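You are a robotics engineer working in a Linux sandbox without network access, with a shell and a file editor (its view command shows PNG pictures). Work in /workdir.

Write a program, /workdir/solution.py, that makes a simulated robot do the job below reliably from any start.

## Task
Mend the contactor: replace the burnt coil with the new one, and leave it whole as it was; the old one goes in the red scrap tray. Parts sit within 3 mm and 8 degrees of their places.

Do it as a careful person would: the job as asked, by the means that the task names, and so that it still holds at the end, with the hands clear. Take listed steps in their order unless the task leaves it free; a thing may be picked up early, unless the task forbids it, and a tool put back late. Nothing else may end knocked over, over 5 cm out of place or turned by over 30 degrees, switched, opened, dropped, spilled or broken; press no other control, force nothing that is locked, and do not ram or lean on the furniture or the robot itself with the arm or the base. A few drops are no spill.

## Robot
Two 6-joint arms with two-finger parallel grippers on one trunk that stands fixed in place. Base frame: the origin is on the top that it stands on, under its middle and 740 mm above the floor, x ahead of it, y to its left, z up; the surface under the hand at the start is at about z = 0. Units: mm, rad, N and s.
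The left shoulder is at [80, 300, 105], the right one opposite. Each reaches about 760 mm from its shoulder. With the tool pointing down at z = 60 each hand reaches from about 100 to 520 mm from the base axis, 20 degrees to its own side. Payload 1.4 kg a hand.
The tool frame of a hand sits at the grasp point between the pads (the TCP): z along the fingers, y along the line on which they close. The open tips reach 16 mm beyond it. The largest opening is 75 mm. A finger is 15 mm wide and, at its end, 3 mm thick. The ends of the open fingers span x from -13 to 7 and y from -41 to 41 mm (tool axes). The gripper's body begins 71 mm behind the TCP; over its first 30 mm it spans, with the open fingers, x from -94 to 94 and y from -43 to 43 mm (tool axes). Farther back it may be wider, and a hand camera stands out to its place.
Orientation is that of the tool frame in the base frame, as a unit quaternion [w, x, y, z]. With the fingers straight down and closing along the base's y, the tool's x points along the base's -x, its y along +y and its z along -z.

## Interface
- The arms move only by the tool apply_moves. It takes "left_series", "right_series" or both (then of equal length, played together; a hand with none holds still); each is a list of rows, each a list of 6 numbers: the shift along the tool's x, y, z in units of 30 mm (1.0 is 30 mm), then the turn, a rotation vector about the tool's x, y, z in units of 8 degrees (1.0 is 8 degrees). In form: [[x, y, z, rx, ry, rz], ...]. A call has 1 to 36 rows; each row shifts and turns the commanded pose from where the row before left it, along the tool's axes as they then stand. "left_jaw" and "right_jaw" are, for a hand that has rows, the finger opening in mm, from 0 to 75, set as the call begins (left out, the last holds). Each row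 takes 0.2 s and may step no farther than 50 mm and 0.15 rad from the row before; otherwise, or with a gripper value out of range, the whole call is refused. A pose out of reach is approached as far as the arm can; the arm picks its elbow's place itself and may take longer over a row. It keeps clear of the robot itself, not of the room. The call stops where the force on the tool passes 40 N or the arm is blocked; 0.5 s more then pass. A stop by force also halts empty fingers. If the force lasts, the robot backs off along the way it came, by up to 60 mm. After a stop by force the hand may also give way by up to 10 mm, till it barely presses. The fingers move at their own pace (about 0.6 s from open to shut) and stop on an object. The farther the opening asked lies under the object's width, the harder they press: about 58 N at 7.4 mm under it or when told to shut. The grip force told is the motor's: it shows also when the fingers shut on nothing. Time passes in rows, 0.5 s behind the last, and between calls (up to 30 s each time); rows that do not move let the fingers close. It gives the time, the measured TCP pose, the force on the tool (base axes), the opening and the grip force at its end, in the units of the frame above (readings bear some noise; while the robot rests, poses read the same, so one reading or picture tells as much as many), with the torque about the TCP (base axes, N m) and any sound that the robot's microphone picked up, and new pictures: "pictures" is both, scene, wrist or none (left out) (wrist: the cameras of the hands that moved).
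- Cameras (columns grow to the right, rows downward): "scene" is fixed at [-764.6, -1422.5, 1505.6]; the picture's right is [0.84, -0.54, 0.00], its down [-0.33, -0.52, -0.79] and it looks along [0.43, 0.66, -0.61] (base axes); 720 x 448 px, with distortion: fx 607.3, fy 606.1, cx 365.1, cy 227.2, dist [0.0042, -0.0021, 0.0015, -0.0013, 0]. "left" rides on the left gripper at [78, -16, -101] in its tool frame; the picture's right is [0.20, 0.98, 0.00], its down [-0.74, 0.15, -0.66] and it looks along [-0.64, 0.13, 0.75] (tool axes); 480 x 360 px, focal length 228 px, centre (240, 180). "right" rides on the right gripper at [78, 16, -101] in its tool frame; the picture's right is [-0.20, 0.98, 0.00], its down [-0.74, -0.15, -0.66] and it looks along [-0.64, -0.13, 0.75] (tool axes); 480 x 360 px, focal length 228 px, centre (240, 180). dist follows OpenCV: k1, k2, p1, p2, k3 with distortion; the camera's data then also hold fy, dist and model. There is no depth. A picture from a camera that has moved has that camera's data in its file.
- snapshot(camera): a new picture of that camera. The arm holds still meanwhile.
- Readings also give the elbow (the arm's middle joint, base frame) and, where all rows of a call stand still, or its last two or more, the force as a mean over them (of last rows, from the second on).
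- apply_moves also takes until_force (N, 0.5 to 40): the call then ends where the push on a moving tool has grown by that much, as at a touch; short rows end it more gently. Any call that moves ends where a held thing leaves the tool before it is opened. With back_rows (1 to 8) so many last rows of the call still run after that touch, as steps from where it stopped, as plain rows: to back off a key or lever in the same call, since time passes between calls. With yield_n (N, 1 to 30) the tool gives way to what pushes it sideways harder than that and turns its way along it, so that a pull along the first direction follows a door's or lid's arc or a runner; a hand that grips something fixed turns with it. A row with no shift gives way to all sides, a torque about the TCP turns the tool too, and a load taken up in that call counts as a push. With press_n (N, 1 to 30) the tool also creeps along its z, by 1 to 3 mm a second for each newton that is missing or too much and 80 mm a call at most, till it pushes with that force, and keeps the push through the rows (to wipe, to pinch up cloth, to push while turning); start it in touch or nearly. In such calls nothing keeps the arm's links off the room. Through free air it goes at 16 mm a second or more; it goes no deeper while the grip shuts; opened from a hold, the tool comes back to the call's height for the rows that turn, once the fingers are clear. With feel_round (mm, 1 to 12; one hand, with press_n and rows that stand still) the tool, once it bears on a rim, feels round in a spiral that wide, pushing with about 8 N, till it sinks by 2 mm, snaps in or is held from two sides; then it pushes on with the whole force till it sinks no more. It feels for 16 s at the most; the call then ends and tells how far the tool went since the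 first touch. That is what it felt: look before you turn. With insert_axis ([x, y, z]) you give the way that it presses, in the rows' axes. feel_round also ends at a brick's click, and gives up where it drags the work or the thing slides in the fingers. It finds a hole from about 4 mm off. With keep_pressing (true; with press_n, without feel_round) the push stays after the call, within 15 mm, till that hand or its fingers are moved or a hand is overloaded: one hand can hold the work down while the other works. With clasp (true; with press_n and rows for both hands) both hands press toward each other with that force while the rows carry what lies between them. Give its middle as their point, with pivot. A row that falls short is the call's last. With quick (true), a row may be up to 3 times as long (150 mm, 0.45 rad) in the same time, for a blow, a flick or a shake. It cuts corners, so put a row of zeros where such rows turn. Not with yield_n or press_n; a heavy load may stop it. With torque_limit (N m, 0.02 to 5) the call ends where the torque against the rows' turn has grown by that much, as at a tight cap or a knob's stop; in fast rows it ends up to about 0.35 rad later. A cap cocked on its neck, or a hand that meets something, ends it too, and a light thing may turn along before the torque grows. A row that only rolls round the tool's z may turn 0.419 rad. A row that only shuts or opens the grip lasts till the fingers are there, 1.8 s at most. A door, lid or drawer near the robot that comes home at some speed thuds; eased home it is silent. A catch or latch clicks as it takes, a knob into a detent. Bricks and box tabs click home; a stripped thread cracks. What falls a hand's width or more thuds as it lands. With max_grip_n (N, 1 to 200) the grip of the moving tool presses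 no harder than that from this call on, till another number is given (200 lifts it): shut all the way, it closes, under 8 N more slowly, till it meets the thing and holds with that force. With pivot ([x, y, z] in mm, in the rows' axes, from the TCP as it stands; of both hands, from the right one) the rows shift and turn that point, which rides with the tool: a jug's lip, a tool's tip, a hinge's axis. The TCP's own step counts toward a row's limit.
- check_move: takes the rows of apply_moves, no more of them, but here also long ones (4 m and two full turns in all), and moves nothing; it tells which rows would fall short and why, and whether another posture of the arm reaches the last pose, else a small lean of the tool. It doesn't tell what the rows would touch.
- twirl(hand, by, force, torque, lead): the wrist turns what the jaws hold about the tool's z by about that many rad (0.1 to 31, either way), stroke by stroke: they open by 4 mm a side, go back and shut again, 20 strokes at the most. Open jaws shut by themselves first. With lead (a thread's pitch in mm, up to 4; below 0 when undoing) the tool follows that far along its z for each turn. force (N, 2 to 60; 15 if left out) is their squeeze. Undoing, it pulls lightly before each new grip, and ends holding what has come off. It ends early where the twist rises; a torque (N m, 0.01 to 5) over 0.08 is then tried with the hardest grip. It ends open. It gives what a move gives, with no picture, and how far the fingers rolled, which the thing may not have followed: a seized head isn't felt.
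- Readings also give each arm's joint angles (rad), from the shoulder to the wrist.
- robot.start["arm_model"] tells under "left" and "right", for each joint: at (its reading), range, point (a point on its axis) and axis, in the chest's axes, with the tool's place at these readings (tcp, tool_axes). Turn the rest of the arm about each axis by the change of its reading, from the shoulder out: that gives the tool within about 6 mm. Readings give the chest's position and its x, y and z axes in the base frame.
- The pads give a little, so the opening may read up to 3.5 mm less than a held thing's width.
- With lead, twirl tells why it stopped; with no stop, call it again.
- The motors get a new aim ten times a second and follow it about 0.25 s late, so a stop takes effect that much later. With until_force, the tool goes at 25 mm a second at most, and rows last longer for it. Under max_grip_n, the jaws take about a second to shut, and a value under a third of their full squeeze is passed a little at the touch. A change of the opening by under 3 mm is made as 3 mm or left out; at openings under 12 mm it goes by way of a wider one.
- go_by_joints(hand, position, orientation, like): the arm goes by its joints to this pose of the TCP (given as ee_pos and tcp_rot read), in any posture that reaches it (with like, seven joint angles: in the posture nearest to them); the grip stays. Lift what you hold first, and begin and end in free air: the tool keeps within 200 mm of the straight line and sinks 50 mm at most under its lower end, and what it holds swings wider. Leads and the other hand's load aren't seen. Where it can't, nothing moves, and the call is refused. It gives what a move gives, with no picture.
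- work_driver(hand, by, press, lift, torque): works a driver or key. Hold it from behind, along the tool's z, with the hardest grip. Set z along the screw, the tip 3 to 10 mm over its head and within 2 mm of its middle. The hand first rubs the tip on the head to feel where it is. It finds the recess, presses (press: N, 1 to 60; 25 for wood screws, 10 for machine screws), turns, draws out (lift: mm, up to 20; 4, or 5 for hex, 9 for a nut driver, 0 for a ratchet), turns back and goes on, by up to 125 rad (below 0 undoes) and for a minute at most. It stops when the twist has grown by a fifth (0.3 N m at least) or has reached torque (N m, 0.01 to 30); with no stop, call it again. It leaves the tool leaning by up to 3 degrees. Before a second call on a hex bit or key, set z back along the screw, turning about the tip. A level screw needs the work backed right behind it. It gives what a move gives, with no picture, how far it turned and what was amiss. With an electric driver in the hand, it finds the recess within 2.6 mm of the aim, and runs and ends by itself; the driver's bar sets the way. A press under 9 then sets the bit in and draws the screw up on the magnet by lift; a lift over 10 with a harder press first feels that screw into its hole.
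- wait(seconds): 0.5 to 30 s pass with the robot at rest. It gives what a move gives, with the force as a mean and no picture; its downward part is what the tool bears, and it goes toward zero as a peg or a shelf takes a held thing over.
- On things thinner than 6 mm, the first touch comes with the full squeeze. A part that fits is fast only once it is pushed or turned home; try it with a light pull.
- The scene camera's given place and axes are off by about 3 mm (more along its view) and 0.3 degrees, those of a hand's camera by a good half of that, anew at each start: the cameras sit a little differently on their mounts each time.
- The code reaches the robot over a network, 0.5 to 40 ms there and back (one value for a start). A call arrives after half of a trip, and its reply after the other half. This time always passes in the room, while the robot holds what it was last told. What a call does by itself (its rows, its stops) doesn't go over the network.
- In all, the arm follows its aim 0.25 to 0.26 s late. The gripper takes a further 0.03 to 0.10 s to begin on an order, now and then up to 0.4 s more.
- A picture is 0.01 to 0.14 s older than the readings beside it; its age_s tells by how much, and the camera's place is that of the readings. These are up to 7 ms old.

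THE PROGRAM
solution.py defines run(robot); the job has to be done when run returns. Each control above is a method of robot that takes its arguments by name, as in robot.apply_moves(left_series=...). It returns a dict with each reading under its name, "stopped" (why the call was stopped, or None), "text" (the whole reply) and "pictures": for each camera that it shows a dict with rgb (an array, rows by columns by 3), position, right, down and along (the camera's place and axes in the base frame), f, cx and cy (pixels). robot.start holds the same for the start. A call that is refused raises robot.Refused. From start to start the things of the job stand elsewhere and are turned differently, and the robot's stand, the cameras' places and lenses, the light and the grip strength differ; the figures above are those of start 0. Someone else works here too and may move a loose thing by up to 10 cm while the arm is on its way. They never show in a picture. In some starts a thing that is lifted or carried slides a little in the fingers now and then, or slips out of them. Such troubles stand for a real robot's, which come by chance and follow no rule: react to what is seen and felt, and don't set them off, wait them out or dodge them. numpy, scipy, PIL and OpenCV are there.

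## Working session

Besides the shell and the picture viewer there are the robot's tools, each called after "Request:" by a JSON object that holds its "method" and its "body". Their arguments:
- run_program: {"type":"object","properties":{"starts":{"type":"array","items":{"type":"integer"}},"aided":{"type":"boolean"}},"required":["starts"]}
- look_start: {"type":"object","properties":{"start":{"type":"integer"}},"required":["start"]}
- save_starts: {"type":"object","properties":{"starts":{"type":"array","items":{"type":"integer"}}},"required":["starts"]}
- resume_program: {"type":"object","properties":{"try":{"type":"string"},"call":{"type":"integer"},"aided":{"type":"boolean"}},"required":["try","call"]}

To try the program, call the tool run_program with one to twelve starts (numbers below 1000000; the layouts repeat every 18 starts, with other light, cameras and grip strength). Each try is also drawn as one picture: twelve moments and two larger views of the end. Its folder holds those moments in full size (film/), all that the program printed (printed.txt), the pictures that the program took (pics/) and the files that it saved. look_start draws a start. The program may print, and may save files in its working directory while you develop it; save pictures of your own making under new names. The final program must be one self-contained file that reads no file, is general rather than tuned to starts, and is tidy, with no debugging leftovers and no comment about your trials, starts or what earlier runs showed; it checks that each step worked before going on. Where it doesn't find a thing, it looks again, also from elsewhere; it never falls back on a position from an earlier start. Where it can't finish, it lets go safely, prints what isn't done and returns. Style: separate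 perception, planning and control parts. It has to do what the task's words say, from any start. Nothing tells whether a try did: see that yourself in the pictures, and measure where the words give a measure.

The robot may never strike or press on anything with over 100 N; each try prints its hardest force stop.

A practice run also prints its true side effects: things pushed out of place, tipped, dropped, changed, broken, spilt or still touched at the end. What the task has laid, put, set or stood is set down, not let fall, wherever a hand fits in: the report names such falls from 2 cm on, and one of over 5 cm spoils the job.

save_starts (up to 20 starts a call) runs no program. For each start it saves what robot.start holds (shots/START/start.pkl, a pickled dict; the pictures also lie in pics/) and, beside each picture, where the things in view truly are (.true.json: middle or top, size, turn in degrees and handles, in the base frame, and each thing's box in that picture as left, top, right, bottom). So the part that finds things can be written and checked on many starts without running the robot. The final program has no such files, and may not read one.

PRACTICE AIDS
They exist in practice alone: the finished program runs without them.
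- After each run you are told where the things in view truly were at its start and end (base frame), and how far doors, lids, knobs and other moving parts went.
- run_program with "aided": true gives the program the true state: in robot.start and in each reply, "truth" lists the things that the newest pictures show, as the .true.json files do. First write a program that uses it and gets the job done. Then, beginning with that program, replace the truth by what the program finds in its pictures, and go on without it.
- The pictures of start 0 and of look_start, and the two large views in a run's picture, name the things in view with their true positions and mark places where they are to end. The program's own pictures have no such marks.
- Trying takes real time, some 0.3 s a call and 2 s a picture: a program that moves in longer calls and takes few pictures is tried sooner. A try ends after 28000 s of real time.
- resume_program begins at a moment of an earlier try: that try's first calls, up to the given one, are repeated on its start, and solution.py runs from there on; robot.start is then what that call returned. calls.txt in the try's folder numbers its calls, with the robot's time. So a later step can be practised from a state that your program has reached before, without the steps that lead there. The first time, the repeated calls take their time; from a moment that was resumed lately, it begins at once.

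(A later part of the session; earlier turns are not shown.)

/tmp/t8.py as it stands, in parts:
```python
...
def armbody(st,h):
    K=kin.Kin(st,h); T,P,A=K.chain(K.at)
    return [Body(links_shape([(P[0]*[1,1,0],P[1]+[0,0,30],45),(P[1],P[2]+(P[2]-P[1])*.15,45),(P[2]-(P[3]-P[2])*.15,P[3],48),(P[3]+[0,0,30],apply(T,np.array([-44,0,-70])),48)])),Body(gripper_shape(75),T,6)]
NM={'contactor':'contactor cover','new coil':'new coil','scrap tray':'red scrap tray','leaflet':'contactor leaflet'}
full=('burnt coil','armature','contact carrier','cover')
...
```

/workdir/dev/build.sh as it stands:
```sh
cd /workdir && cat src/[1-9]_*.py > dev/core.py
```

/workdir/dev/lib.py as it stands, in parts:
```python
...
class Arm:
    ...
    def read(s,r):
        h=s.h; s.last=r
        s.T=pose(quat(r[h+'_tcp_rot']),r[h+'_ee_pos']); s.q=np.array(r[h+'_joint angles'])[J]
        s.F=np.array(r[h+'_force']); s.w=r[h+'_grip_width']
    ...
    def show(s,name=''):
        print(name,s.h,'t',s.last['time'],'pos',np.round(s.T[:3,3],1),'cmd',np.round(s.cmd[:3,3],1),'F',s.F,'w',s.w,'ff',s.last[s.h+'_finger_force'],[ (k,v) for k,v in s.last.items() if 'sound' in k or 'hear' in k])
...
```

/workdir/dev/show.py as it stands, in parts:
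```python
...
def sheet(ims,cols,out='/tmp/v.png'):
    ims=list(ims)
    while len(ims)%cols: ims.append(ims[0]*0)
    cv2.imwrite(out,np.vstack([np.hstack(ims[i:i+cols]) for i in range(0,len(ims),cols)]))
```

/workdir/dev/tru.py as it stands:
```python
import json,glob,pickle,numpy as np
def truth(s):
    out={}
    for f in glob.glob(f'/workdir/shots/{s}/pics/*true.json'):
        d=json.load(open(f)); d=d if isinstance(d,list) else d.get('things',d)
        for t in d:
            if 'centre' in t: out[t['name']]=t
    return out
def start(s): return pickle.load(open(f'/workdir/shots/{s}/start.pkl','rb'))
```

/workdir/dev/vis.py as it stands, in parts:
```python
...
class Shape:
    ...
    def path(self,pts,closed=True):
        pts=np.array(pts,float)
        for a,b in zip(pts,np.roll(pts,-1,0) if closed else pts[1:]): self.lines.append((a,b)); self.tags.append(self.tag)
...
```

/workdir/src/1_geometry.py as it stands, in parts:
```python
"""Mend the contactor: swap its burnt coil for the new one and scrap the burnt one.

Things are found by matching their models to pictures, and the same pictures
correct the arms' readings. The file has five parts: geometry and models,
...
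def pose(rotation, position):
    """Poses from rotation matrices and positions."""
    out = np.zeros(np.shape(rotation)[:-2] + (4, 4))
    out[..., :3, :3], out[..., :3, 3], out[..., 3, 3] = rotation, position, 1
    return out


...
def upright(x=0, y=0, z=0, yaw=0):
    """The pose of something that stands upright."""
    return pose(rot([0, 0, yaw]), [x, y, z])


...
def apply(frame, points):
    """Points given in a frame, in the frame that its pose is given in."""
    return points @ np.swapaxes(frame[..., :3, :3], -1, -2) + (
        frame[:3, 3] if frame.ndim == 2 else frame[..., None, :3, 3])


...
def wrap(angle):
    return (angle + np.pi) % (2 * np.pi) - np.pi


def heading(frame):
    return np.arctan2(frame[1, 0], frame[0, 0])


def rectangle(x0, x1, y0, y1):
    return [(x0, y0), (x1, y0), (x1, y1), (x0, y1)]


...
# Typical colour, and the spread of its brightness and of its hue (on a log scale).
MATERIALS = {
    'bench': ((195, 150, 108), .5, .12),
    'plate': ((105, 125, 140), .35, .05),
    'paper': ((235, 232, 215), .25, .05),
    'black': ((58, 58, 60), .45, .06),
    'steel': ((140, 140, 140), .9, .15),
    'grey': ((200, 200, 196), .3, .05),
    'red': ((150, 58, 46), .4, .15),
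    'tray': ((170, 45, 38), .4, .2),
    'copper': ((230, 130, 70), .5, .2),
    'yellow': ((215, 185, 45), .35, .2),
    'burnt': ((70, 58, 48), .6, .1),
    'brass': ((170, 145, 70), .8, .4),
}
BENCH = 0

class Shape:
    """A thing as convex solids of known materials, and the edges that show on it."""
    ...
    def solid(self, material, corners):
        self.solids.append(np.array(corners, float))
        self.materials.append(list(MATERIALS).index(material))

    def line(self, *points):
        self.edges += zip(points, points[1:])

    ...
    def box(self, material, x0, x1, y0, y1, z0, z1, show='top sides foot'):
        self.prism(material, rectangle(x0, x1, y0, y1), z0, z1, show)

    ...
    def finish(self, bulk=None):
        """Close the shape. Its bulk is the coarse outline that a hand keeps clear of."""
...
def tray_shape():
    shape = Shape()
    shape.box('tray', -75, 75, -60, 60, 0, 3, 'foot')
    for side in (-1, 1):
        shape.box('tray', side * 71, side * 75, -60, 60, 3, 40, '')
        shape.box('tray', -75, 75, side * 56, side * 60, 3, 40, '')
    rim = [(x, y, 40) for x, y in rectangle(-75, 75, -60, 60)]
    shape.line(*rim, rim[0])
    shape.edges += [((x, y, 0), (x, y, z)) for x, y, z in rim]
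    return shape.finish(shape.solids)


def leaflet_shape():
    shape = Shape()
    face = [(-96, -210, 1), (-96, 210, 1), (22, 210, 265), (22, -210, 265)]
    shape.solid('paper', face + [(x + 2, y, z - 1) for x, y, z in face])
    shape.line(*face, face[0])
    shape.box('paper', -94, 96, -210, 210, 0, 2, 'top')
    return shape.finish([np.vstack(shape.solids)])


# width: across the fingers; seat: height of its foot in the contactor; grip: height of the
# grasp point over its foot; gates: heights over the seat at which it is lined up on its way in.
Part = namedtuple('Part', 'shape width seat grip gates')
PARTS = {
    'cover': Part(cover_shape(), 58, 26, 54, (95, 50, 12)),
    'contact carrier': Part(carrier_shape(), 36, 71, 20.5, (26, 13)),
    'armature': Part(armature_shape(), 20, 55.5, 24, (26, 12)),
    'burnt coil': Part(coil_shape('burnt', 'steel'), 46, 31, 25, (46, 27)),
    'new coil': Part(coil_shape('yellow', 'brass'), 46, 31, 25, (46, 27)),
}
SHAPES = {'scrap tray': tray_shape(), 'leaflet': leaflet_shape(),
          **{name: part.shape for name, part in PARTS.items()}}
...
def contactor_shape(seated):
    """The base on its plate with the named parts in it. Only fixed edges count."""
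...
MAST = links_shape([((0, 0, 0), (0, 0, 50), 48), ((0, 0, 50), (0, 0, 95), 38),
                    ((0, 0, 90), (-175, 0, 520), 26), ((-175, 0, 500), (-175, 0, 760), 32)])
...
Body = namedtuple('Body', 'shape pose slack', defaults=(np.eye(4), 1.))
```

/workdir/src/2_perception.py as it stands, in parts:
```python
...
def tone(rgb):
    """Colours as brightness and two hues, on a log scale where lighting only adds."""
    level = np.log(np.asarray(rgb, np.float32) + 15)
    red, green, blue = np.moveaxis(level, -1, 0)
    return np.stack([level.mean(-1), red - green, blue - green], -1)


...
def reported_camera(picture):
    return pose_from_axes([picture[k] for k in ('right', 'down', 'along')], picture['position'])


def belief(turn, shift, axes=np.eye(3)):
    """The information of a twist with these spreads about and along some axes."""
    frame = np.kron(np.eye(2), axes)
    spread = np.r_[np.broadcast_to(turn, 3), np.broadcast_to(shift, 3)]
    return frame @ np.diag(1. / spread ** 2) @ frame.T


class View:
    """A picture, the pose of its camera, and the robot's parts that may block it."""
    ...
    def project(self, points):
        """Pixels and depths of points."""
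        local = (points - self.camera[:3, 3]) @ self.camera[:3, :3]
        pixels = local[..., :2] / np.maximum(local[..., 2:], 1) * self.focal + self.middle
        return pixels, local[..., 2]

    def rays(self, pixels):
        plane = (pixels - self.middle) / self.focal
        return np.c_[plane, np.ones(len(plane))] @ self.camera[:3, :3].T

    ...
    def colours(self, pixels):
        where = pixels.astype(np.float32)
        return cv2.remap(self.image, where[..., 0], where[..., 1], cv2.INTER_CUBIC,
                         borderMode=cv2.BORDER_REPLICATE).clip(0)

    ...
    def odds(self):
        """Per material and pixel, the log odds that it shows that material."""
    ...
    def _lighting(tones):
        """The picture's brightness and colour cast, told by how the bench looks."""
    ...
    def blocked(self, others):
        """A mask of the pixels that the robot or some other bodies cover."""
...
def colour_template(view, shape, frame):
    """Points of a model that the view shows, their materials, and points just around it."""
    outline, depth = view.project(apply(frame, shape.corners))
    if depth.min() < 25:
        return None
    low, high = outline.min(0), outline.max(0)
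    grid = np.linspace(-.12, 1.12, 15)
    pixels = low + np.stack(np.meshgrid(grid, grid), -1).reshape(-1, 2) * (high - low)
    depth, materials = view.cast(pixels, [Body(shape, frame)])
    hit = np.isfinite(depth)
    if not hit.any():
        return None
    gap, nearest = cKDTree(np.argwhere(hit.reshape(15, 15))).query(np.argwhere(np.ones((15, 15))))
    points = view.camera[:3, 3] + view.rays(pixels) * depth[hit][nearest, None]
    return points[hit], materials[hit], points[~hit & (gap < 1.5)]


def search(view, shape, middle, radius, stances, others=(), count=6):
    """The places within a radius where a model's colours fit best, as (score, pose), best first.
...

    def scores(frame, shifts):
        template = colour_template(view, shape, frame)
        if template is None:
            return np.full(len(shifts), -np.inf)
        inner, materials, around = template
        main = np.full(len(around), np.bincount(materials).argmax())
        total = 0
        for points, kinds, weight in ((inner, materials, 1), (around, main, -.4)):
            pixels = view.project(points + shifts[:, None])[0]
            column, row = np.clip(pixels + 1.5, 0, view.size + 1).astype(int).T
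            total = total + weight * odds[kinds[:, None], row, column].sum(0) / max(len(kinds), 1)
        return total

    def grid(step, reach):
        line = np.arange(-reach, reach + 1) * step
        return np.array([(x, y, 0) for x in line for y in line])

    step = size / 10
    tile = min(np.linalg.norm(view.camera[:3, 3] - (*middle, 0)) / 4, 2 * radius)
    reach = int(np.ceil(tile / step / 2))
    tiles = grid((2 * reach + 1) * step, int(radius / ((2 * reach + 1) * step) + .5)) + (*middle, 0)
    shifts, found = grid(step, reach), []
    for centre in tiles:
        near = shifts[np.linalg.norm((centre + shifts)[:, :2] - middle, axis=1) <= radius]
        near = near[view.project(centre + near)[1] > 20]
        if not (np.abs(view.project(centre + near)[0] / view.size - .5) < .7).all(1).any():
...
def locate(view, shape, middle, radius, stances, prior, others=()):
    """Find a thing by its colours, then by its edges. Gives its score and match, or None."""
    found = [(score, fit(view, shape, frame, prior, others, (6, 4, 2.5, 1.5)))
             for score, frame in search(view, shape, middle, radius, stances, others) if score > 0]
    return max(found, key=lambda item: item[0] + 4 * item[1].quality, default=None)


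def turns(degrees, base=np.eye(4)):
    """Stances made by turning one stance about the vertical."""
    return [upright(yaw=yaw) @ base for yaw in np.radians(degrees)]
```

```bash
cd /workdir; python3 - <<'E'
import re
s=open('src/1_geometry.py').read()
a=s.index("MATERIALS = {"); b=s.index("BENCH = 0")
s=s[:a]+"""MATERIALS = {
    'bench': ((194, 149, 108), .4, .08),
    'plate': ((106, 112, 114), .3, .045),
    'paper': ((200, 189, 172), .3, .04),
    'black': ((58, 55, 53), .5, .05),
    'steel': ((140, 135, 130), .75, .09),
    'grey': ((165, 158, 147), .3, .04),
    'red': ((135, 53, 40), .35, .15),
    'tray': ((154, 41, 34), .45, .22),
    'copper': ((205, 117, 73), .5, .22),
    'yellow': ((190, 155, 42), .4, .2),
    'burnt': ((48, 40, 34), .5, .06),
    'brass': ((125, 105, 55), .7, .3),
}
"""+s[b:]
open('src/1_geometry.py','w').write(s)
E
sh dev/build.sh; cat > /tmp/t10.py <<'E'
import sys,time; sys.path.insert(0,'dev'); sys.path.insert(0,'/tmp')
from t8 import *
from multiprocessing import Pool
def one(s):
    st=start(s); tr=truth(s%18); p=st['pictures']['scene']
    v=View(p,reported_camera(p),[Body(MAST)]+armbody(st,'left')+armbody(st,'right'))
    others=[]; out=f'{s:2d}'; t0=time.time()
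    for n,mid,rad,deg in(('leaflet',(480,0),380,range(-75,76,10)),('contactor',(270,0),350,range(-90,91,15)),('scrap tray',(300,0),620,range(0,180,15)),('new coil',(200,0),420,range(0,180,20))):
        sh=contactor_shape(full) if n=='contactor' else SHAPES[n]
        r=locate(v,sh,mid,rad,turns(deg),belief((.006,.006,.1),(15,15,3)),others)
        t=tr[NM[n]]
        if r is None: out+=f' | {n[:4]} none'+' '*18; continue
        T=r[1].pose; e=T[:2,3]-t['centre'][:2]; a=np.degrees(wrap(2*(heading(T)-np.radians(t['yaw']+90)))/2)
        out+=f' | {r[0]:.1f} q{r[1].quality:.2f} {e[0]:4.0f} {e[1]:4.0f} {a:4.0f}'+('!' if np.abs(e).max()>12 or abs(a)>8 else ' ')
        others.append(Body(sh,T,2))
    return out+f' {time.time()-t0:.0f}s'
with Pool(2) as P:
    for o in P.imap(one,range(54)): print(o)
E
OMP_NUM_THREADS=1 python3 /tmp/t10.py
```

```text
 0 | 0.9 q0.17  346   76  -82! | 0.2 q0.27  236  -14   85! | 1.4 q0.46   -6  -10   -1  | 0.9 q0.76   -6   -7  -17! 4s
 1 | 1.8 q0.42    9   12   -2  | 2.6 q0.78    3    9    0  | 2.5 q0.53    2   10    1  | 1.3 q0.65    3    9    1  4s
 2 | 1.9 q0.57  -12    0    0  | 3.0 q0.68   -5    3    0  | 1.3 q0.50    8   -0   -0  | 1.6 q0.52   -6    1   -1  4s
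 3 | 2.0 q0.79   -5    3    1  | 3.3 q0.73   -5    3    0  | 2.8 q0.53   -3    4   -0  | 2.2 q0.63   -5    2   -0  4s
 4 | 2.3 q0.54   -6    3   -1  | 3.2 q0.76   -6    2    0  | 0.9 q0.46  -13    5    1! | 1.0 q0.51  -10    3   -1  4s
 5 | 2.2 q0.27   11    3   -2  | 3.3 q0.71    3   -3    0  | 1.9 q0.54    8  -11    1  | 2.4 q0.59    3   -4   -0  4s
 6 | 2.3 q0.33   16    5    2! | 3.3 q0.79    5   -3    0  | 2.6 q0.52    4    0    0  | 1.2 q0.54    3   -3    0  4s
 7 | 2.2 q0.39   20   -2    0! | 2.9 q0.62    2   -1    0  | 0.8 q0.40   19   -8    1! | 0.8 q0.45    3   -5    0  4s
 8 | 1.8 q0.22  182  -33   33! | 3.2 q0.69    5    5    0  | 1.7 q0.43    5    2    0  | 1.8 q0.47   -1    4   -1  4s
 9 | 2.5 q0.42    5  -11    0  | 3.2 q0.73    1   -8    0  | 0.6 q0.29  -29  247   -2! | 1.6 q0.44   -3  -13   -1! 4s
10 | 2.1 q0.27  121  253  -50! | 3.1 q0.73    0    4    0  | 0.6 q0.82    2    5    0  | 2.0 q0.50   -2    3   -3  4s
11 | 2.3 q0.47   -0   -1   -0  | 3.2 q0.73   -1   -1   -0  | 1.7 q0.59   -5    2   -0  | 1.7 q0.54   -1   -1    1  4s
12 | 2.2 q0.25   21   -0    0! | 3.2 q0.70   -2    3    0  | 2.2 q0.52    1   -5    0  | 2.2 q0.50   -2    1   -1  4s
13 | 2.4 q0.44   -2   -5   -0  | 3.2 q0.74   -0   -4   -0  | 0.9 q0.69   -7   -7   -0  | 2.1 q0.56   -0   -4    0  4s
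14 | 2.1 q0.26   64  -18    0! | 2.9 q0.66    4   -2   -0  | 1.1 q0.43   -3   -5    0  | 1.3 q0.53    1   -2    0  4s
15 | 2.2 q0.35   33   -7    6! | 2.8 q0.72    6   -6    0  | 1.2 q0.70   13  -20    2! | 1.8 q0.52    7   -8    0  4s
16 | 2.4 q0.27   22  -11    4! | 3.2 q0.72    9   -8    0  | 2.1 q0.56   14  -18   -0! | 2.2 q0.52    8  -10    0  4s
17 | 2.6 q0.50    2    2   -0  | 2.3 q0.70    3   -0   -0  | 1.6 q0.71   -1    1    0  | 2.4 q0.61    1    0   -1  4s
18 | 2.1 q0.59    4    2    0  | 3.2 q0.77    0    1   -0  | 2.8 q0.57    1    2    0  | 2.2 q0.56    1    1    0  4s
19 | 2.1 q0.20  269   37  -50! | 3.0 q0.70    3    3    0  | 0.6 q0.31  -34  249    0! | 2.0 q0.53    1    1   -3  4s
20 | 2.3 q0.53   -2   -4   -0  | 3.2 q0.73   -3   -5    0  | 1.1 q0.59    7   -6    0  | 2.1 q0.60   -2   -5   -1  4s
21 | 2.1 q0.39    4  -16    0! | 3.3 q0.75    3    2   -0  | 2.3 q0.45    3    4    0  | 1.7 q0.50    2    2    0  4s
22 | 2.3 q0.51    4   -8   -0  | 3.1 q0.68   -1   -5   -0  | 1.9 q0.48   -0   -7   -1  | 1.8 q0.57    1   -6   -1  4s
23 | 2.4 q0.33   10   13    0! | 3.3 q0.73    3    7    0  | 1.9 q0.43    3    6    1  | 2.1 q0.51    1    7    0  4s
24 | 2.1 q0.23   12  -33    1! | 3.4 q0.71   -3   -0   -0  | 2.2 q0.42   -8    3   -1  | 0.4 q0.62   -3    1    1  4s
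25 | 2.3 q0.60   -3    4   -0  | 3.1 q0.78   -3    0    0  | 2.5 q0.54   -6    4    0  | 2.1 q0.53   -4   -1   -2  4s
26 | 2.2 q0.45    4    7   -4  | 3.2 q0.74    0    5   -1  | 0.6 q0.26 -226  186    4! | 1.8 q0.56   -0    5   -1  4s
27 | 1.8 q0.34   23  -11    3! | 2.9 q0.78    1   -4    0  | 2.5 q0.61   -1   -3    1  | 0.4 q0.30  -64 -197   -1! 4s
28 | 2.2 q0.29    4    9   -5  | 3.1 q0.68   -5   -4    0  | 0.6 q0.57   -4   -4    1  | 1.3 q0.41   -6   -3   -3  4s
29 | 2.3 q0.35   12    5    4! | 3.2 q0.72    2   -0    0  | 1.5 q0.59    0   -1    1  | 1.6 q0.47    1   -0    2  4s
30 | 2.0 q0.18  151 -214   60! | 2.9 q0.69   -0    7    0  | 2.1 q0.44   -5   16    0! | 1.7 q0.43   -2    9   -0  4s
31 | 2.4 q0.33    6    9   -0  | 3.2 q0.67    1    9   -0  | 0.6 q0.29  -33  256   -1! | 2.3 q0.57    1    9    1  4s
32 | 1.7 q0.26  265 -153   17! | 3.1 q0.74    4   -2   -0  | 1.6 q0.41   -0   -7   -0  | 1.4 q0.45    4   -1   -1  4s
33 | 2.0 q0.34   15   -2    4! | 3.0 q0.68   -3   -2    0  | 1.2 q0.69   10  -18   89! | 1.9 q0.59   -1   -5    1  4s
34 | 2.6 q0.41    7    5    0  | 3.1 q0.73   -2    5    0  | 1.3 q0.46   -7    5    0  | 1.5 q0.50   -3    4   -1  4s
35 | 2.4 q0.38   -4   11   -1  | 3.0 q0.73   -7    6   -0  | 1.8 q0.49  -11    2   -0  | 1.9 q0.62   -7    5   -1  4s
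36 | 2.3 q0.27   11    2   -4  | 3.0 q0.72    4   -8   -0  | 2.2 q0.51    0   -7    1  | 2.0 q0.59    4   -6    0  4s
37 | 1.2 q0.53    3  -16   -0! | 2.2 q0.75   -7  -11   -0  | 2.3 q0.56   -1  -24    0! | 1.7 q0.47   -4  -11   -8  4s
38 | 2.2 q0.43   15   -5   -3! | 3.0 q0.76    7   -5   -0  | 2.0 q0.53   -2   -8   -1  | 1.6 q0.61    7   -4   -2  4s
39 | 2.1 q0.24  172  324  -53! | 2.4 q0.73   -8   -9    1  | 1.7 q0.48   -9   -7   -1  | 2.1 q0.53   -8  -11   -1  4s
40 | 2.2 q0.53    8  -11   -0  | 3.2 q0.75    3  -10   -0  | 2.0 q0.45    6  -16    0! | 2.0 q0.58    4  -10   -1  4s
41 | 2.0 q0.26   13  -20    9! | 3.1 q0.67   -1    2    0  | 1.8 q0.48   -4    3    2  | 2.3 q0.55   -2    2   -1  4s
42 | 2.3 q0.39   11   -2    4  | 3.3 q0.78   -5    0    0  | 2.3 q0.51   -3   -0    0  | 1.4 q0.50   -5   -0    2  4s
43 | 2.0 q0.33   -7    3   -4  | 3.0 q0.74  -11    0    0  | 1.9 q0.42  -16    0   -0! | 1.7 q0.49  -10   -0   -1  4s
44 | 1.3 q0.30   -2  167  -90! | 0.8 q0.58   -1   -1   -0  | 1.9 q0.31    1   -4   -2  | 0.5 q0.26  117 -134  -59! 4s
45 | 2.0 q0.22   21   39    8! | 3.1 q0.71    2   -1    0  | 0.9 q0.70   -0   -2    0  | 2.1 q0.59    0   -3   -1  4s
46 | 2.0 q0.33  201 -323   56! | 1.4 q0.75   -2    4   -0  | 2.4 q0.51   -3    6    1  | 0.8 q0.68   -2    3   -1  4s
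47 | 2.1 q0.45    4   14   -0! | 3.3 q0.71    4    0    0  | 1.6 q0.63    1    5    1  | 1.7 q0.52    2    2    2  4s
48 | 2.1 q0.24   16  -26    8! | 3.2 q0.71    4   -5   -0  | 1.8 q0.50    3   -7   -0  | 1.8 q0.52    4   -5   -2  4s
49 | 1.8 q0.39   12   -1    2! | 3.0 q0.72    5   -1    0  | 1.2 q0.63    3   -0   -0  | 2.2 q0.69    5   -1    1  4s
50 | 2.0 q0.23  250  -68   67! | 3.0 q0.71    4   -4   -0  | 2.1 q0.62   12   -6   -0! | 2.3 q0.61    5   -3   -1  5s
51 | 2.1 q0.56    5    4   -1  | 3.2 q0.74    3    6    0  | 1.2 q0.57   -3    9    0  | 2.2 q0.57    3    6   -1  4s
52 | 2.0 q0.27   50  -56   12! | 3.3 q0.74    9   -4   -0  | 2.2 q0.50    7   -4    0  | 2.1 q0.56    8   -3   -1  4s
53 | 2.5 q0.52    4    3   -1  | 1.6 q0.26   11   11    0  | 2.6 q0.60    4    1   -0  | 0.4 q0.28  106 -212   50! 4s
```

```bash
cd /workdir; cat > /tmp/t11.py <<'E'
import sys,time; sys.path.insert(0,'dev'); sys.path.insert(0,'/tmp')
from t8 import *
ims=[]
for s in (18,9,17,25,11,13):
    st=start(s); tr=truth(s%18); p=st['pictures']['scene']; v=View(p,reported_camera(p),[])
    t=tr['contactor cover']; C=upright(*t['centre'][:2],0,np.radians(t['yaw']+90))
    m=fit(v,contactor_shape(full),C,belief((.006,.006,.1),(15,15,3)),(),(8,6,4,2.5,1.5))
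    t=tr['contactor leaflet']; T=m.pose@inv(C)@upright(*t['centre'][:2],0,np.radians(t['yaw']+90))
    y,z=np.meshgrid(np.arange(240,-240,-.75),np.arange(290,-20,-.75)); X=np.stack([-96+z*118/265,y,z],-1)
    im=v.colours(v.project(apply(T,X))[0]).clip(0,255).astype(np.uint8)[:,:,::-1].copy()
    for yy in range(-200,201,50): cv2.line(im,(int((240-yy)/.75),0),(int((240-yy)/.75),999),(255,0,0),1); cv2.putText(im,str(yy),(int((240-yy)/.75),12),0,.45,(255,0,0))
    for zz in range(0,270,50): cv2.line(im,(0,int((290-zz)/.75)),(999,int((290-zz)/.75)),(255,0,0),1); cv2.putText(im,str(zz),(0,int((290-zz)/.75)),0,.45,(255,0,0))
    ims.append(im)
show.sheet(ims,3)
E
python3 /tmp/t11.py
```

```text
(no output)
```

View /tmp/v.png

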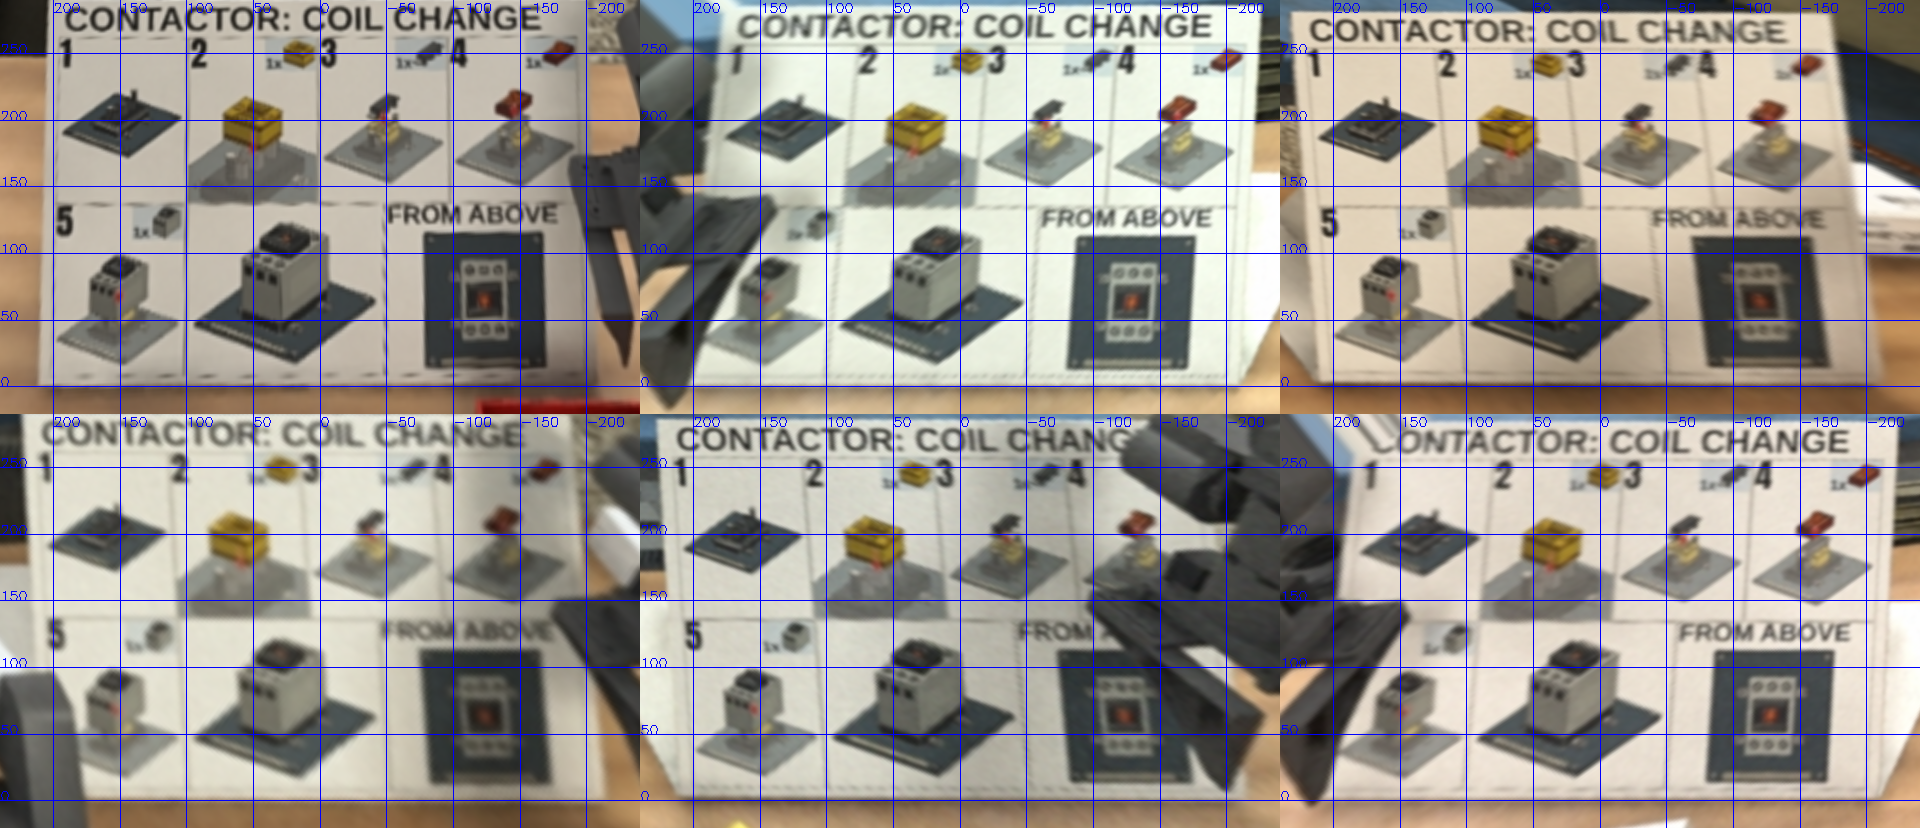

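```bash
cd /workdir; cat > /tmp/t11.py <<'E'
import sys,time; sys.path.insert(0,'dev'); sys.path.insert(0,'/tmp')
from t8 import *
V=[]
for s in (18,9,17,25,13,3,20,22,34,51,35,2):
    st=start(s); tr=truth(s%18); p=st['pictures']['scene']; v=View(p,reported_camera(p),[])
    t=tr['contactor cover']; C=upright(*t['centre'][:2],0,np.radians(t['yaw']+90))
    m=fit(v,contactor_shape(full),C,belief((.006,.006,.1),(15,15,3)),(),(8,6,4,2.5,1.5))
    t=tr['contactor leaflet']; V.append((v,m.pose@inv(C)@upright(*t['centre'][:2],0,np.radians(t['yaw']+90))))
def rect(x0,x1,st=2):
    y,z=np.meshgrid(np.arange(240,-240,-st),np.arange(290,-20,-st)); X=np.stack([x0+z*(x1-x0)/265,y,z],-1)
    return np.array([v.colours(v.project(apply(T,X))[0]).clip(0,255) for v,T in V])
best=[]
for x0 in(-100,-97,-94):
  for x1 in(38,44,50,56,62):
    I=np.log(rect(x0,x1).mean(-1)+10)[:,15:140,20:-20]; I=np.array([i-cv2.GaussianBlur(i,(0,0),8) for i in I]); best.append((np.abs(I-np.median(I,0)).mean().round(4),x0,x1))
print(sorted(best)[:5]); _,x0,x1=min(best)
im=np.median(rect(x0,x1,.4),0).astype(np.uint8)[:,:,::-1].copy()
for yy in range(-200,201,50): cv2.line(im,(int((240-yy)/.4),0),(int((240-yy)/.4),999),(255,0,0),1); cv2.putText(im,str(yy),(int((240-yy)/.4),12),0,.45,(255,0,0))
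for zz in range(0,270,50): cv2.line(im,(0,int((290-zz)/.4)),(1999,int((290-zz)/.4)),(255,0,0),1); cv2.putText(im,str(zz),(0,int((290-zz)/.4)),0,.45,(255,0,0))
show.sheet([im],1)
E
python3 /tmp/t11.py
```

```text
[(np.float32(0.0668), -100, 50), (np.float32(0.0669), -97, 50), (np.float32(0.0691), -100, 56), (np.float32(0.0736), -94, 50), (np.float32(0.075), -97, 44)]
```

View /tmp/v.png

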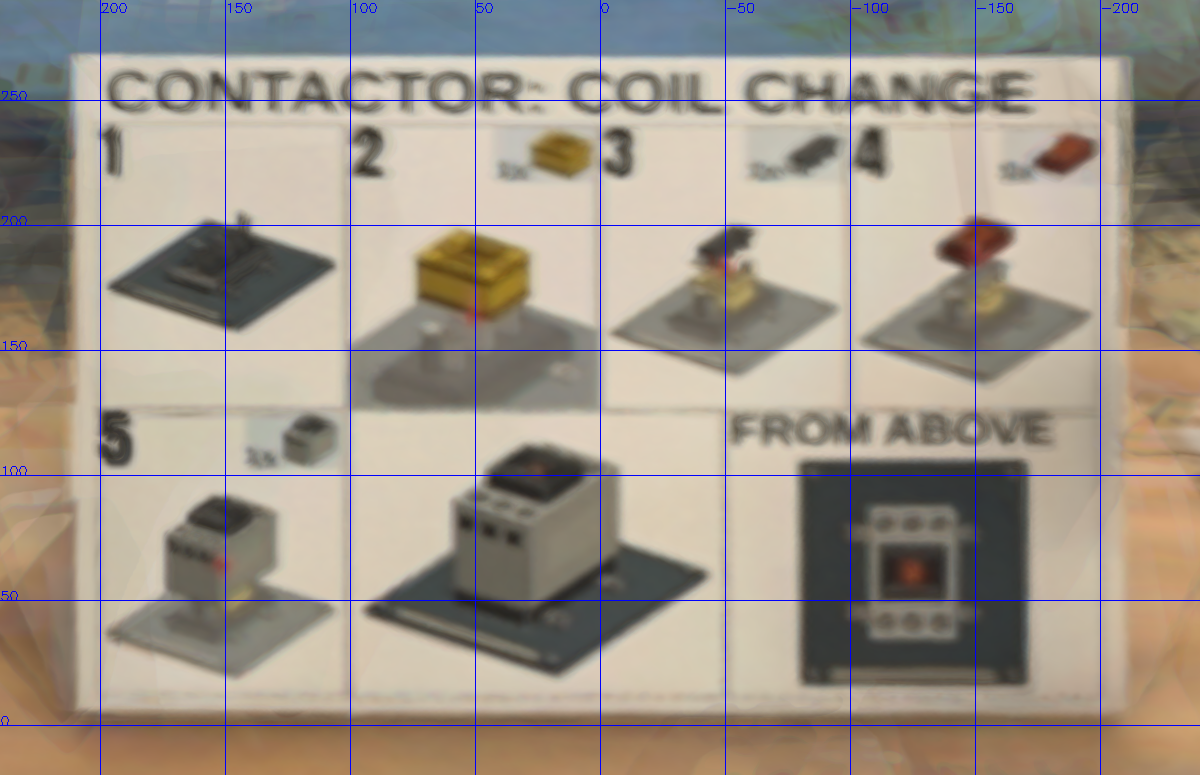

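```bash
cd /workdir; python3 - <<'E'
s=open('src/1_geometry.py').read()
a=s.index("def leaflet_shape"); b=s.index("# width: across")
s=s[:a]+'''def leaflet_shape():
    """A leaning card on a flat foot, with the boldest of its illustrations."""
    shape = Shape()
    for material, raised, outline in (
            ('paper', 0, rectangle(-210, 210, 5, 267)),
            ('black', .5, rectangle(-171, -80, 16, 106)),
            ('black', .5, ((197, 175), (157, 202), (106, 184), (145, 158))),
            ('black', .5, ((95, 46), (59, 64), (-8, 74), (-44, 60), (18, 19))),
            ('yellow', .5, rectangle(29, 73, 166, 195))):
        face = [(z * .566 - 100 - raised, y, z) for y, z in outline]
        shape.solid(material, face + [(x + 3, y, z) for x, y, z in face])
        shape.line(*face, face[0])
    shape.box('paper', -90, 96, -210, 210, 0, 3, 'top')
    return shape.finish([np.vstack(shape.solids)])


'''+s[b:]
s=s.replace('''    rim = [(x, y, 40) for x, y in rectangle(-75, 75, -60, 60)]
    shape.line(*rim, rim[0])
''','''    rim = [(x, y, 40) for x, y in rectangle(-75, 75, -60, 60)]
    shape.line(*rim, rim[0])
''')
open('src/1_geometry.py','w').write(s)
s=open('src/2_perception.py').read()
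s=s.replace('''    grid = np.linspace(-.12, 1.12, 15)
''','''    side = int(np.clip((shape.high - shape.low).max() / 15, 14, 28))
    grid = np.linspace(-.1, 1.1, side)
''').replace('''    gap, nearest = cKDTree(np.argwhere(hit.reshape(15, 15))).query(np.argwhere(np.ones((15, 15))))
''','''    cells = np.argwhere(np.ones((side, side)))
    gap, nearest = cKDTree(cells[hit]).query(cells)
''')
a=s.index("        main = np.full"); b=s.index("    def grid(step")
s=s[:a]+'''        main = np.full(len(around), np.bincount(materials).argmax())
        spill = lookup(around, main, shifts).clip(0).sum(0) / max(len(around), 1)
        return lookup(inner, materials, shifts).mean(0) - spill / 2

'''+s[b:]
s=s.replace('''    def scores(frame, shifts):''','''    def lookup(points, materials, shifts):
        pixels = view.project(points + shifts[:, None])[0]
        column, row = np.clip(pixels + 1.5, 0, view.size + 1).astype(int).T
        return odds[materials[:, None], row, column]

    def scores(frame, shifts):''')
s=s.replace("step = size / 10","step = min(size / 10, 18)")
open('src/2_perception.py','w').write(s)
E
sh dev/build.sh; cat > /tmp/t10.py <<'E'
import sys,time; sys.path.insert(0,'dev'); sys.path.insert(0,'/tmp')
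from t8 import *
from multiprocessing import Pool
def one(s):
    st=start(s); tr=truth(s%18); p=st['pictures']['scene']
    v=View(p,reported_camera(p),[Body(MAST)]+armbody(st,'left')+armbody(st,'right'))
    others=[]; out=f'{s:2d}'; t0=time.time(); bad=False
    for n,mid,rad,deg in(('contactor',(270,0),350,range(-90,91,15)),('leaflet',(240,0),230,range(-28,29,7)),('scrap tray',(0,0),450,range(0,180,15)),('new coil',(0,0),400,range(0,180,20))):
        sh=contactor_shape(full) if n=='contactor' else SHAPES[n]; C=others[0].pose if others else np.eye(4)
        r=locate(v,sh,apply(C,np.array([*mid,0]))[:2],rad,turns(np.degrees(heading(C))+np.array(deg)),belief((.004,.004,.1),(15,15,1)),others)
        t=tr[NM[n]]
        if r is None: out+=f' | {n[:4]} none'+' '*15; bad=True; continue
        T=r[1].pose; e=T[:2,3]-t['centre'][:2]; a=np.degrees(wrap(2*(heading(T)-np.radians(t['yaw']+90)))/2)
        if n=='contactor': e0=e
        else: e=e-e0
        b=np.abs(e).max()>10 or abs(a)>4; bad|=b
        out+=f' | {r[0]:.1f} q{r[1].quality:.2f} {e[0]:4.0f} {e[1]:4.0f} {a:4.0f}'+('!' if b else ' ')
        others.append(Body(sh,T,2))
    return out+f' {time.time()-t0:.0f}s' if bad or s<2 else None
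with Pool(2) as P:
    for o in P.imap(one,range(54)):
        if o: print(o)
E
OMP_NUM_THREADS=1 python3 /tmp/t10.py
```

```text
 0 | 0.0 q0.46  301  -56   71! | 0.1 q0.16   -9  118  -86! | 0.7 q0.46 -307   46   -1! | 0.0 q0.00  -66 -254  -31! 3s
 1 | 2.0 q0.79    3    9   -0  | 1.3 q0.62    1    0   -0  | 1.6 q0.53   -2    2    1  | 0.7 q0.65    1    0    4! 4s
 2 | 2.3 q0.67   -7    2    0  | 1.7 q0.63   -1    0    0  | 0.9 q0.51   14   -2   -0! | 0.7 q0.52    1   -1   -2  4s
 7 | 2.1 q0.61    4   -3    0  | 1.7 q0.51    2    1   -0  | 0.1 q0.41    2   -4    1  | new  none                4s
 8 | 2.3 q0.68    4    5    0  | 1.2 q0.26  114 -104    0! | 1.3 q0.43    0   -3    0  | 0.8 q0.48   -5   -1   -1  4s
 9 | 2.2 q0.70   -1  -10    0! | 2.1 q0.51   -1    1    0  | 0.1 q0.58    1    2    3  | 0.9 q0.45   -2   -3   -2  4s
15 | 2.3 q0.71    8   -9    0  | 1.9 q0.44   -1    4   -2  | 0.7 q0.68    5  -10    2! | 1.1 q0.50   -1    1    0  4s
19 | 2.3 q0.69    1    1    0  | 1.9 q0.50   -1   -2   -0  | 0.1 q0.43    1    4    7! | 1.2 q0.52    0    0   -1  4s
24 | 2.3 q0.71   -5    1   -0  | 1.7 q0.56   -1   -0   -0  | 1.4 q0.37   -5    3    4  | 0.2 q0.58   -5    0  -88! 4s
27 | 2.2 q0.78    0   -3    0  | 1.2 q0.69   -0   -0    0  | 1.7 q0.59   -3    2    1  | 0.0 q0.09   84 -471  -12! 3s
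28 | 2.2 q0.68   -5   -3    0  | 1.9 q0.59   -0    1    0  | 0.3 q0.56   -0   -1    1  | 0.7 q0.33   -9  -13  -14! 4s
30 | 2.3 q0.66   -2   10    0! | 1.7 q0.47   -2    3    0  | 1.4 q0.40   -4    9   -0  | 0.9 q0.45   -1    0    1  4s
32 | 2.2 q0.73    2   -2   -0  | 0.8 q0.23  172 -123   36! | 1.0 q0.42   -3   -5   -0  | 0.5 q0.45    2    1   -0  4s
33 | 2.3 q0.68   -3   -3    0  | 1.9 q0.54   -1    2   -1  | 0.8 q0.69   13  -15   89! | 1.4 q0.58    1   -2    1  3s
37 | 1.8 q0.73   -4  -14   -0! | 0.6 q0.55   -1    0   -1  | 1.5 q0.54   -0   -4   -0  | 1.1 q0.47    1    4   -8! 4s
40 | 2.3 q0.74    4  -11   -0! | 2.0 q0.55   -1    1   -0  | 1.2 q0.47    0   -3    0  | 1.2 q0.56   -0    1   -1  4s
43 | 2.2 q0.74  -11    2    0! | 1.8 q0.62   -2    2   -0  | 1.2 q0.43   -4   -2   -0  | 1.0 q0.46    1   -2    1  4s
44 | 1.8 q0.15  305  326  -66! | 0.1 q0.15 -165 -325   77! | 0.4 q0.21 -259 -281    2! | 0.0 q0.36  285  -43  -61! 4s
46 | 1.4 q0.31  309 -192  -63! | 0.8 q0.18 -197  -71  -87! | 1.4 q0.51 -314  200    1! | 0.0 q0.00   99  205   16! 4s
53 | 1.7 q0.22  290   76  -10! | 1.1 q0.25   17 -219   15! | 1.8 q0.53 -290  -74    0! | 0.7 q0.45  159  -31  -72! 4s
```

```bash
cd /workdir; cat > /tmp/t12.py <<'E'
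import sys,time; sys.path.insert(0,'dev'); sys.path.insert(0,'/tmp')
from t8 import *
ims=[]
for s in (0,44,46,53,32,7):
    st=start(s); tr=truth(s%18); p=st['pictures']['scene']
    v=View(p,reported_camera(p),[Body(MAST)]+armbody(st,'left')+armbody(st,'right'))
    im=p['rgb'][:,:,::-1].copy(); m=v.blocked([]); im[m]=im[m]*[1,.6,1]
    o=v.odds(); 
    for sc,T in search(v,contactor_shape(full),np.array([270,0]),350,turns(range(-90,91,15))):
        u=v.project(apply(T,np.c_[np.array(rectangle(-84,84,-74,74)),np.zeros(4)]))[0]; cv2.polylines(im,[u.astype(np.int32)],True,(0,255,0)); cv2.putText(im,f'{sc:.1f}',tuple(u[0].astype(int)),0,.5,(0,255,255))
    print(s,v._lighting(tone(v.image)).round(2)); ims.append(cv2.resize(im,None,fx=.9,fy=.9))
show.sheet(ims,3)
E
python3 /tmp/t12.py
```

```text
0 [-0.07 -0.12  0.08]
44 [-0.18  0.03 -0.09]
46 [ 0.03 -0.05  0.02]
53 [-0.26  0.05 -0.06]
32 [ 0.14 -0.07  0.06]
7 [ 0.09 -0.06  0.03]
```

View /tmp/v.png

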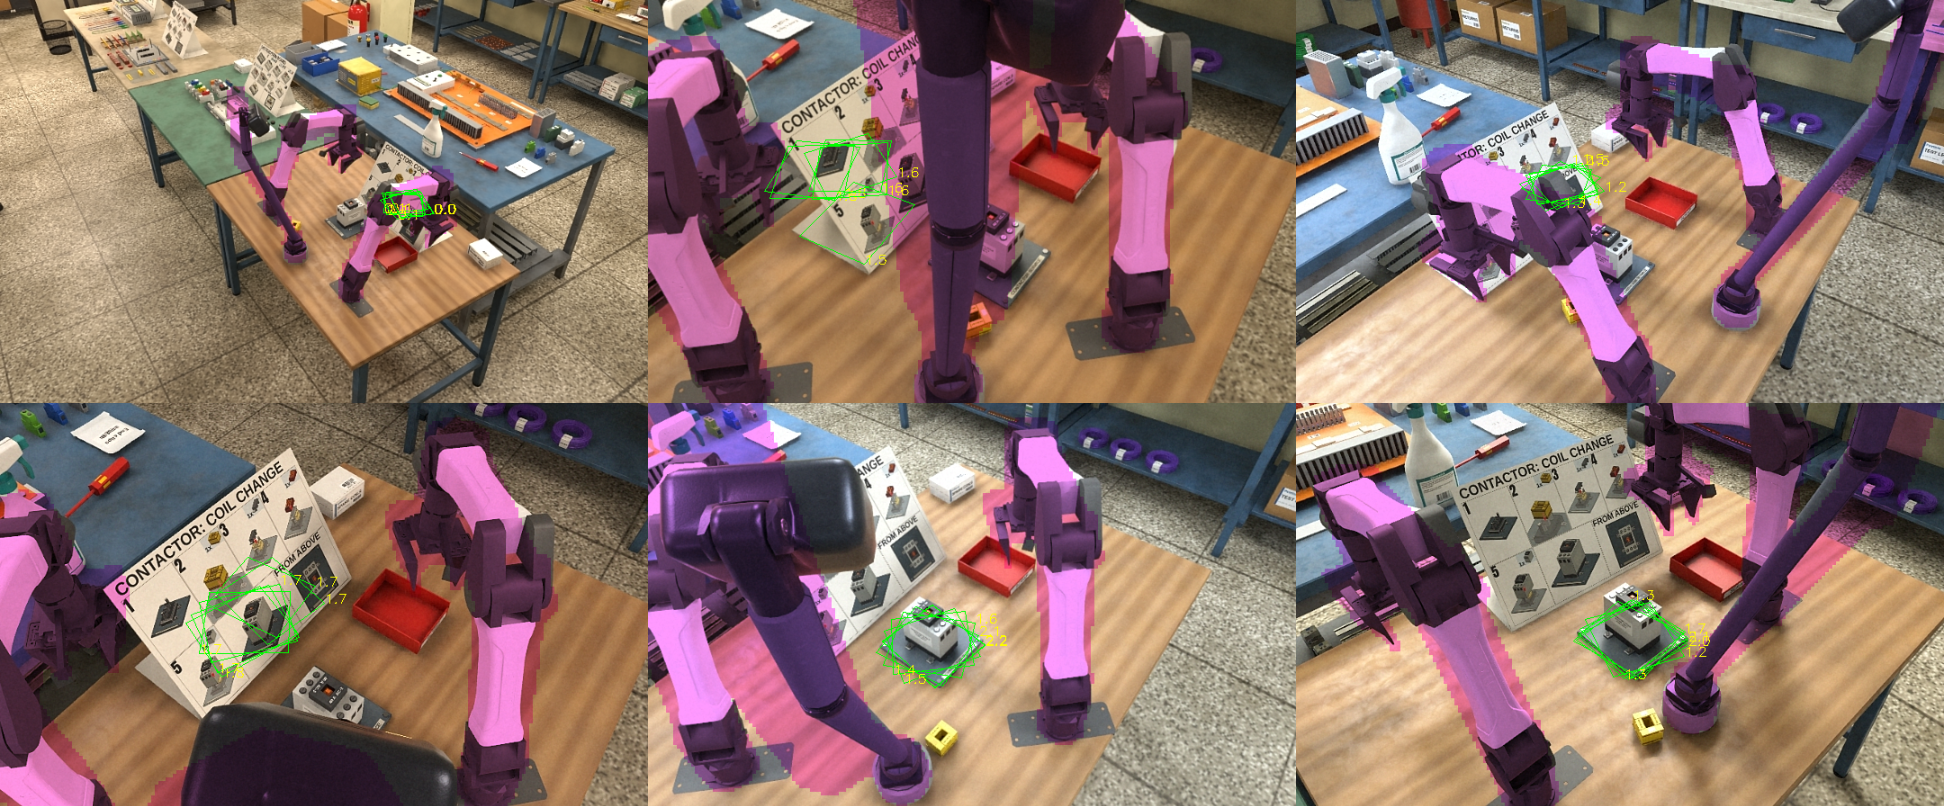

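```bash
cd /workdir; cat > /tmp/t13.py <<'E'
import sys,time; sys.path.insert(0,'dev'); sys.path.insert(0,'/tmp')
from t8 import *
def tri(obs):
    A=np.zeros((3,3));b=np.zeros(3)
    for s,u in obs:
        p=start(s)['pictures']['scene']; v=View(p,reported_camera(p),[]); d=v.rays(np.array([u],float))[0]; d/=np.linalg.norm(d); M=np.eye(3)-np.outer(d,d); A+=M; b+=M@v.camera[:3,3]
    return np.linalg.solve(A,b).round()
print(tri([(44,(352,264)),(32,(193,350)),(7,(629,66)),(46,(658,114))]),tri([(32,(136,124)),(0,(287,135)),(39,((1195-936)/1.3,95/1.3))]))
for s in range(18):
    st=start(s); print(s,st['left_ee_pos'],st['right_ee_pos'],st['left_tcp_rot'],st['right_tcp_rot'])
ims=[]
for s in (0,2,8,11,12,14,15,17):
    for h in('left','right'): ims.append(cv2.resize(start(s)['pictures'][h]['rgb'][::-1,::-1,::-1],None,fx=.66,fy=.66))
show.sheet(ims,6)
E
python3 /tmp/t13.py
```

```text
[-165.   -3.  541.] [-121.   -6.  661.]
0 [395.7, 295.3, 121.6] [394.2, -295.6, 124.6] [-0.005, 0.0, 1.0, -0.004] [-0.013, 0.002, 1.0, 0.004]
1 [396.5, 295.6, 120.9] [396.8, -295.3, 123.8] [-0.004, 0.0, 1.0, -0.003] [-0.009, 0.002, 1.0, 0.004]
2 [396.4, 295.6, 126.0] [397.7, -295.3, 128.1] [-0.005, -0.001, 1.0, -0.004] [-0.009, -0.001, 1.0, 0.005]
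3 [396.5, 295.0, 121.1] [396.0, -295.4, 123.8] [-0.003, -0.001, 1.0, -0.004] [-0.011, -0.001, 1.0, 0.004]
4 [397.4, 294.9, 114.7] [396.6, -295.5, 124.1] [-0.003, 0.001, 1.0, -0.004] [-0.009, -0.001, 1.0, 0.003]
5 [395.6, 296.2, 120.6] [395.6, -295.3, 123.9] [-0.006, -0.001, 1.0, -0.003] [-0.011, 0.001, 1.0, 0.004]
6 [393.0, 295.4, 122.2] [395.9, -295.8, 123.7] [-0.01, 0.0, 1.0, -0.004] [-0.01, 0.0, 1.0, 0.004]
7 [397.0, 295.2, 127.4] [304.4, -295.9, 126.5] [-0.003, 0.0, 1.0, -0.003] [-0.006, -0.001, 1.0, 0.004]
8 [303.8, 295.9, 122.3] [395.3, -295.0, 124.3] [-0.002, -0.001, 1.0, -0.004] [-0.011, 0.0, 1.0, 0.004]
9 [396.0, 295.2, 120.5] [396.2, -295.7, 123.9] [-0.005, -0.001, 1.0, -0.004] [-0.01, 0.001, 1.0, 0.003]
10 [398.4, 295.6, 114.2] [396.3, -295.3, 124.0] [-0.002, -0.001, 1.0, -0.004] [-0.01, 0.0, 1.0, 0.004]
11 [395.8, 294.9, 128.9] [305.1, -295.8, 126.8] [-0.005, 0.0, 1.0, -0.004] [-0.004, 0.002, 1.0, 0.004]
12 [396.6, 295.7, 127.0] [296.8, -243.4, 127.2] [-0.004, -0.001, 1.0, -0.003] [-0.007, 0.0, 1.0, 0.003]
13 [397.0, 295.1, 127.1] [398.8, -296.5, 128.9] [-0.003, -0.001, 1.0, -0.004] [-0.008, -0.008, 1.0, 0.004]
14 [396.1, 302.0, 123.8] [396.4, -295.8, 125.5] [-0.003, 0.001, 1.0, 0.004] [-0.007, -0.006, 1.0, 0.004]
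15 [395.6, 295.0, 123.8] [304.5, -295.9, 126.7] [-0.005, -0.001, 1.0, -0.004] [-0.005, 0.0, 1.0, 0.004]
16 [396.1, 295.9, 123.5] [303.9, -295.6, 126.6] [-0.005, -0.001, 1.0, -0.003] [-0.006, 0.001, 1.0, 0.003]
17 [304.7, 299.3, 138.8] [396.3, -295.4, 123.9] [-0.008, -0.001, 1.0, 0.004] [-0.01, 0.001, 1.0, 0.004]
```

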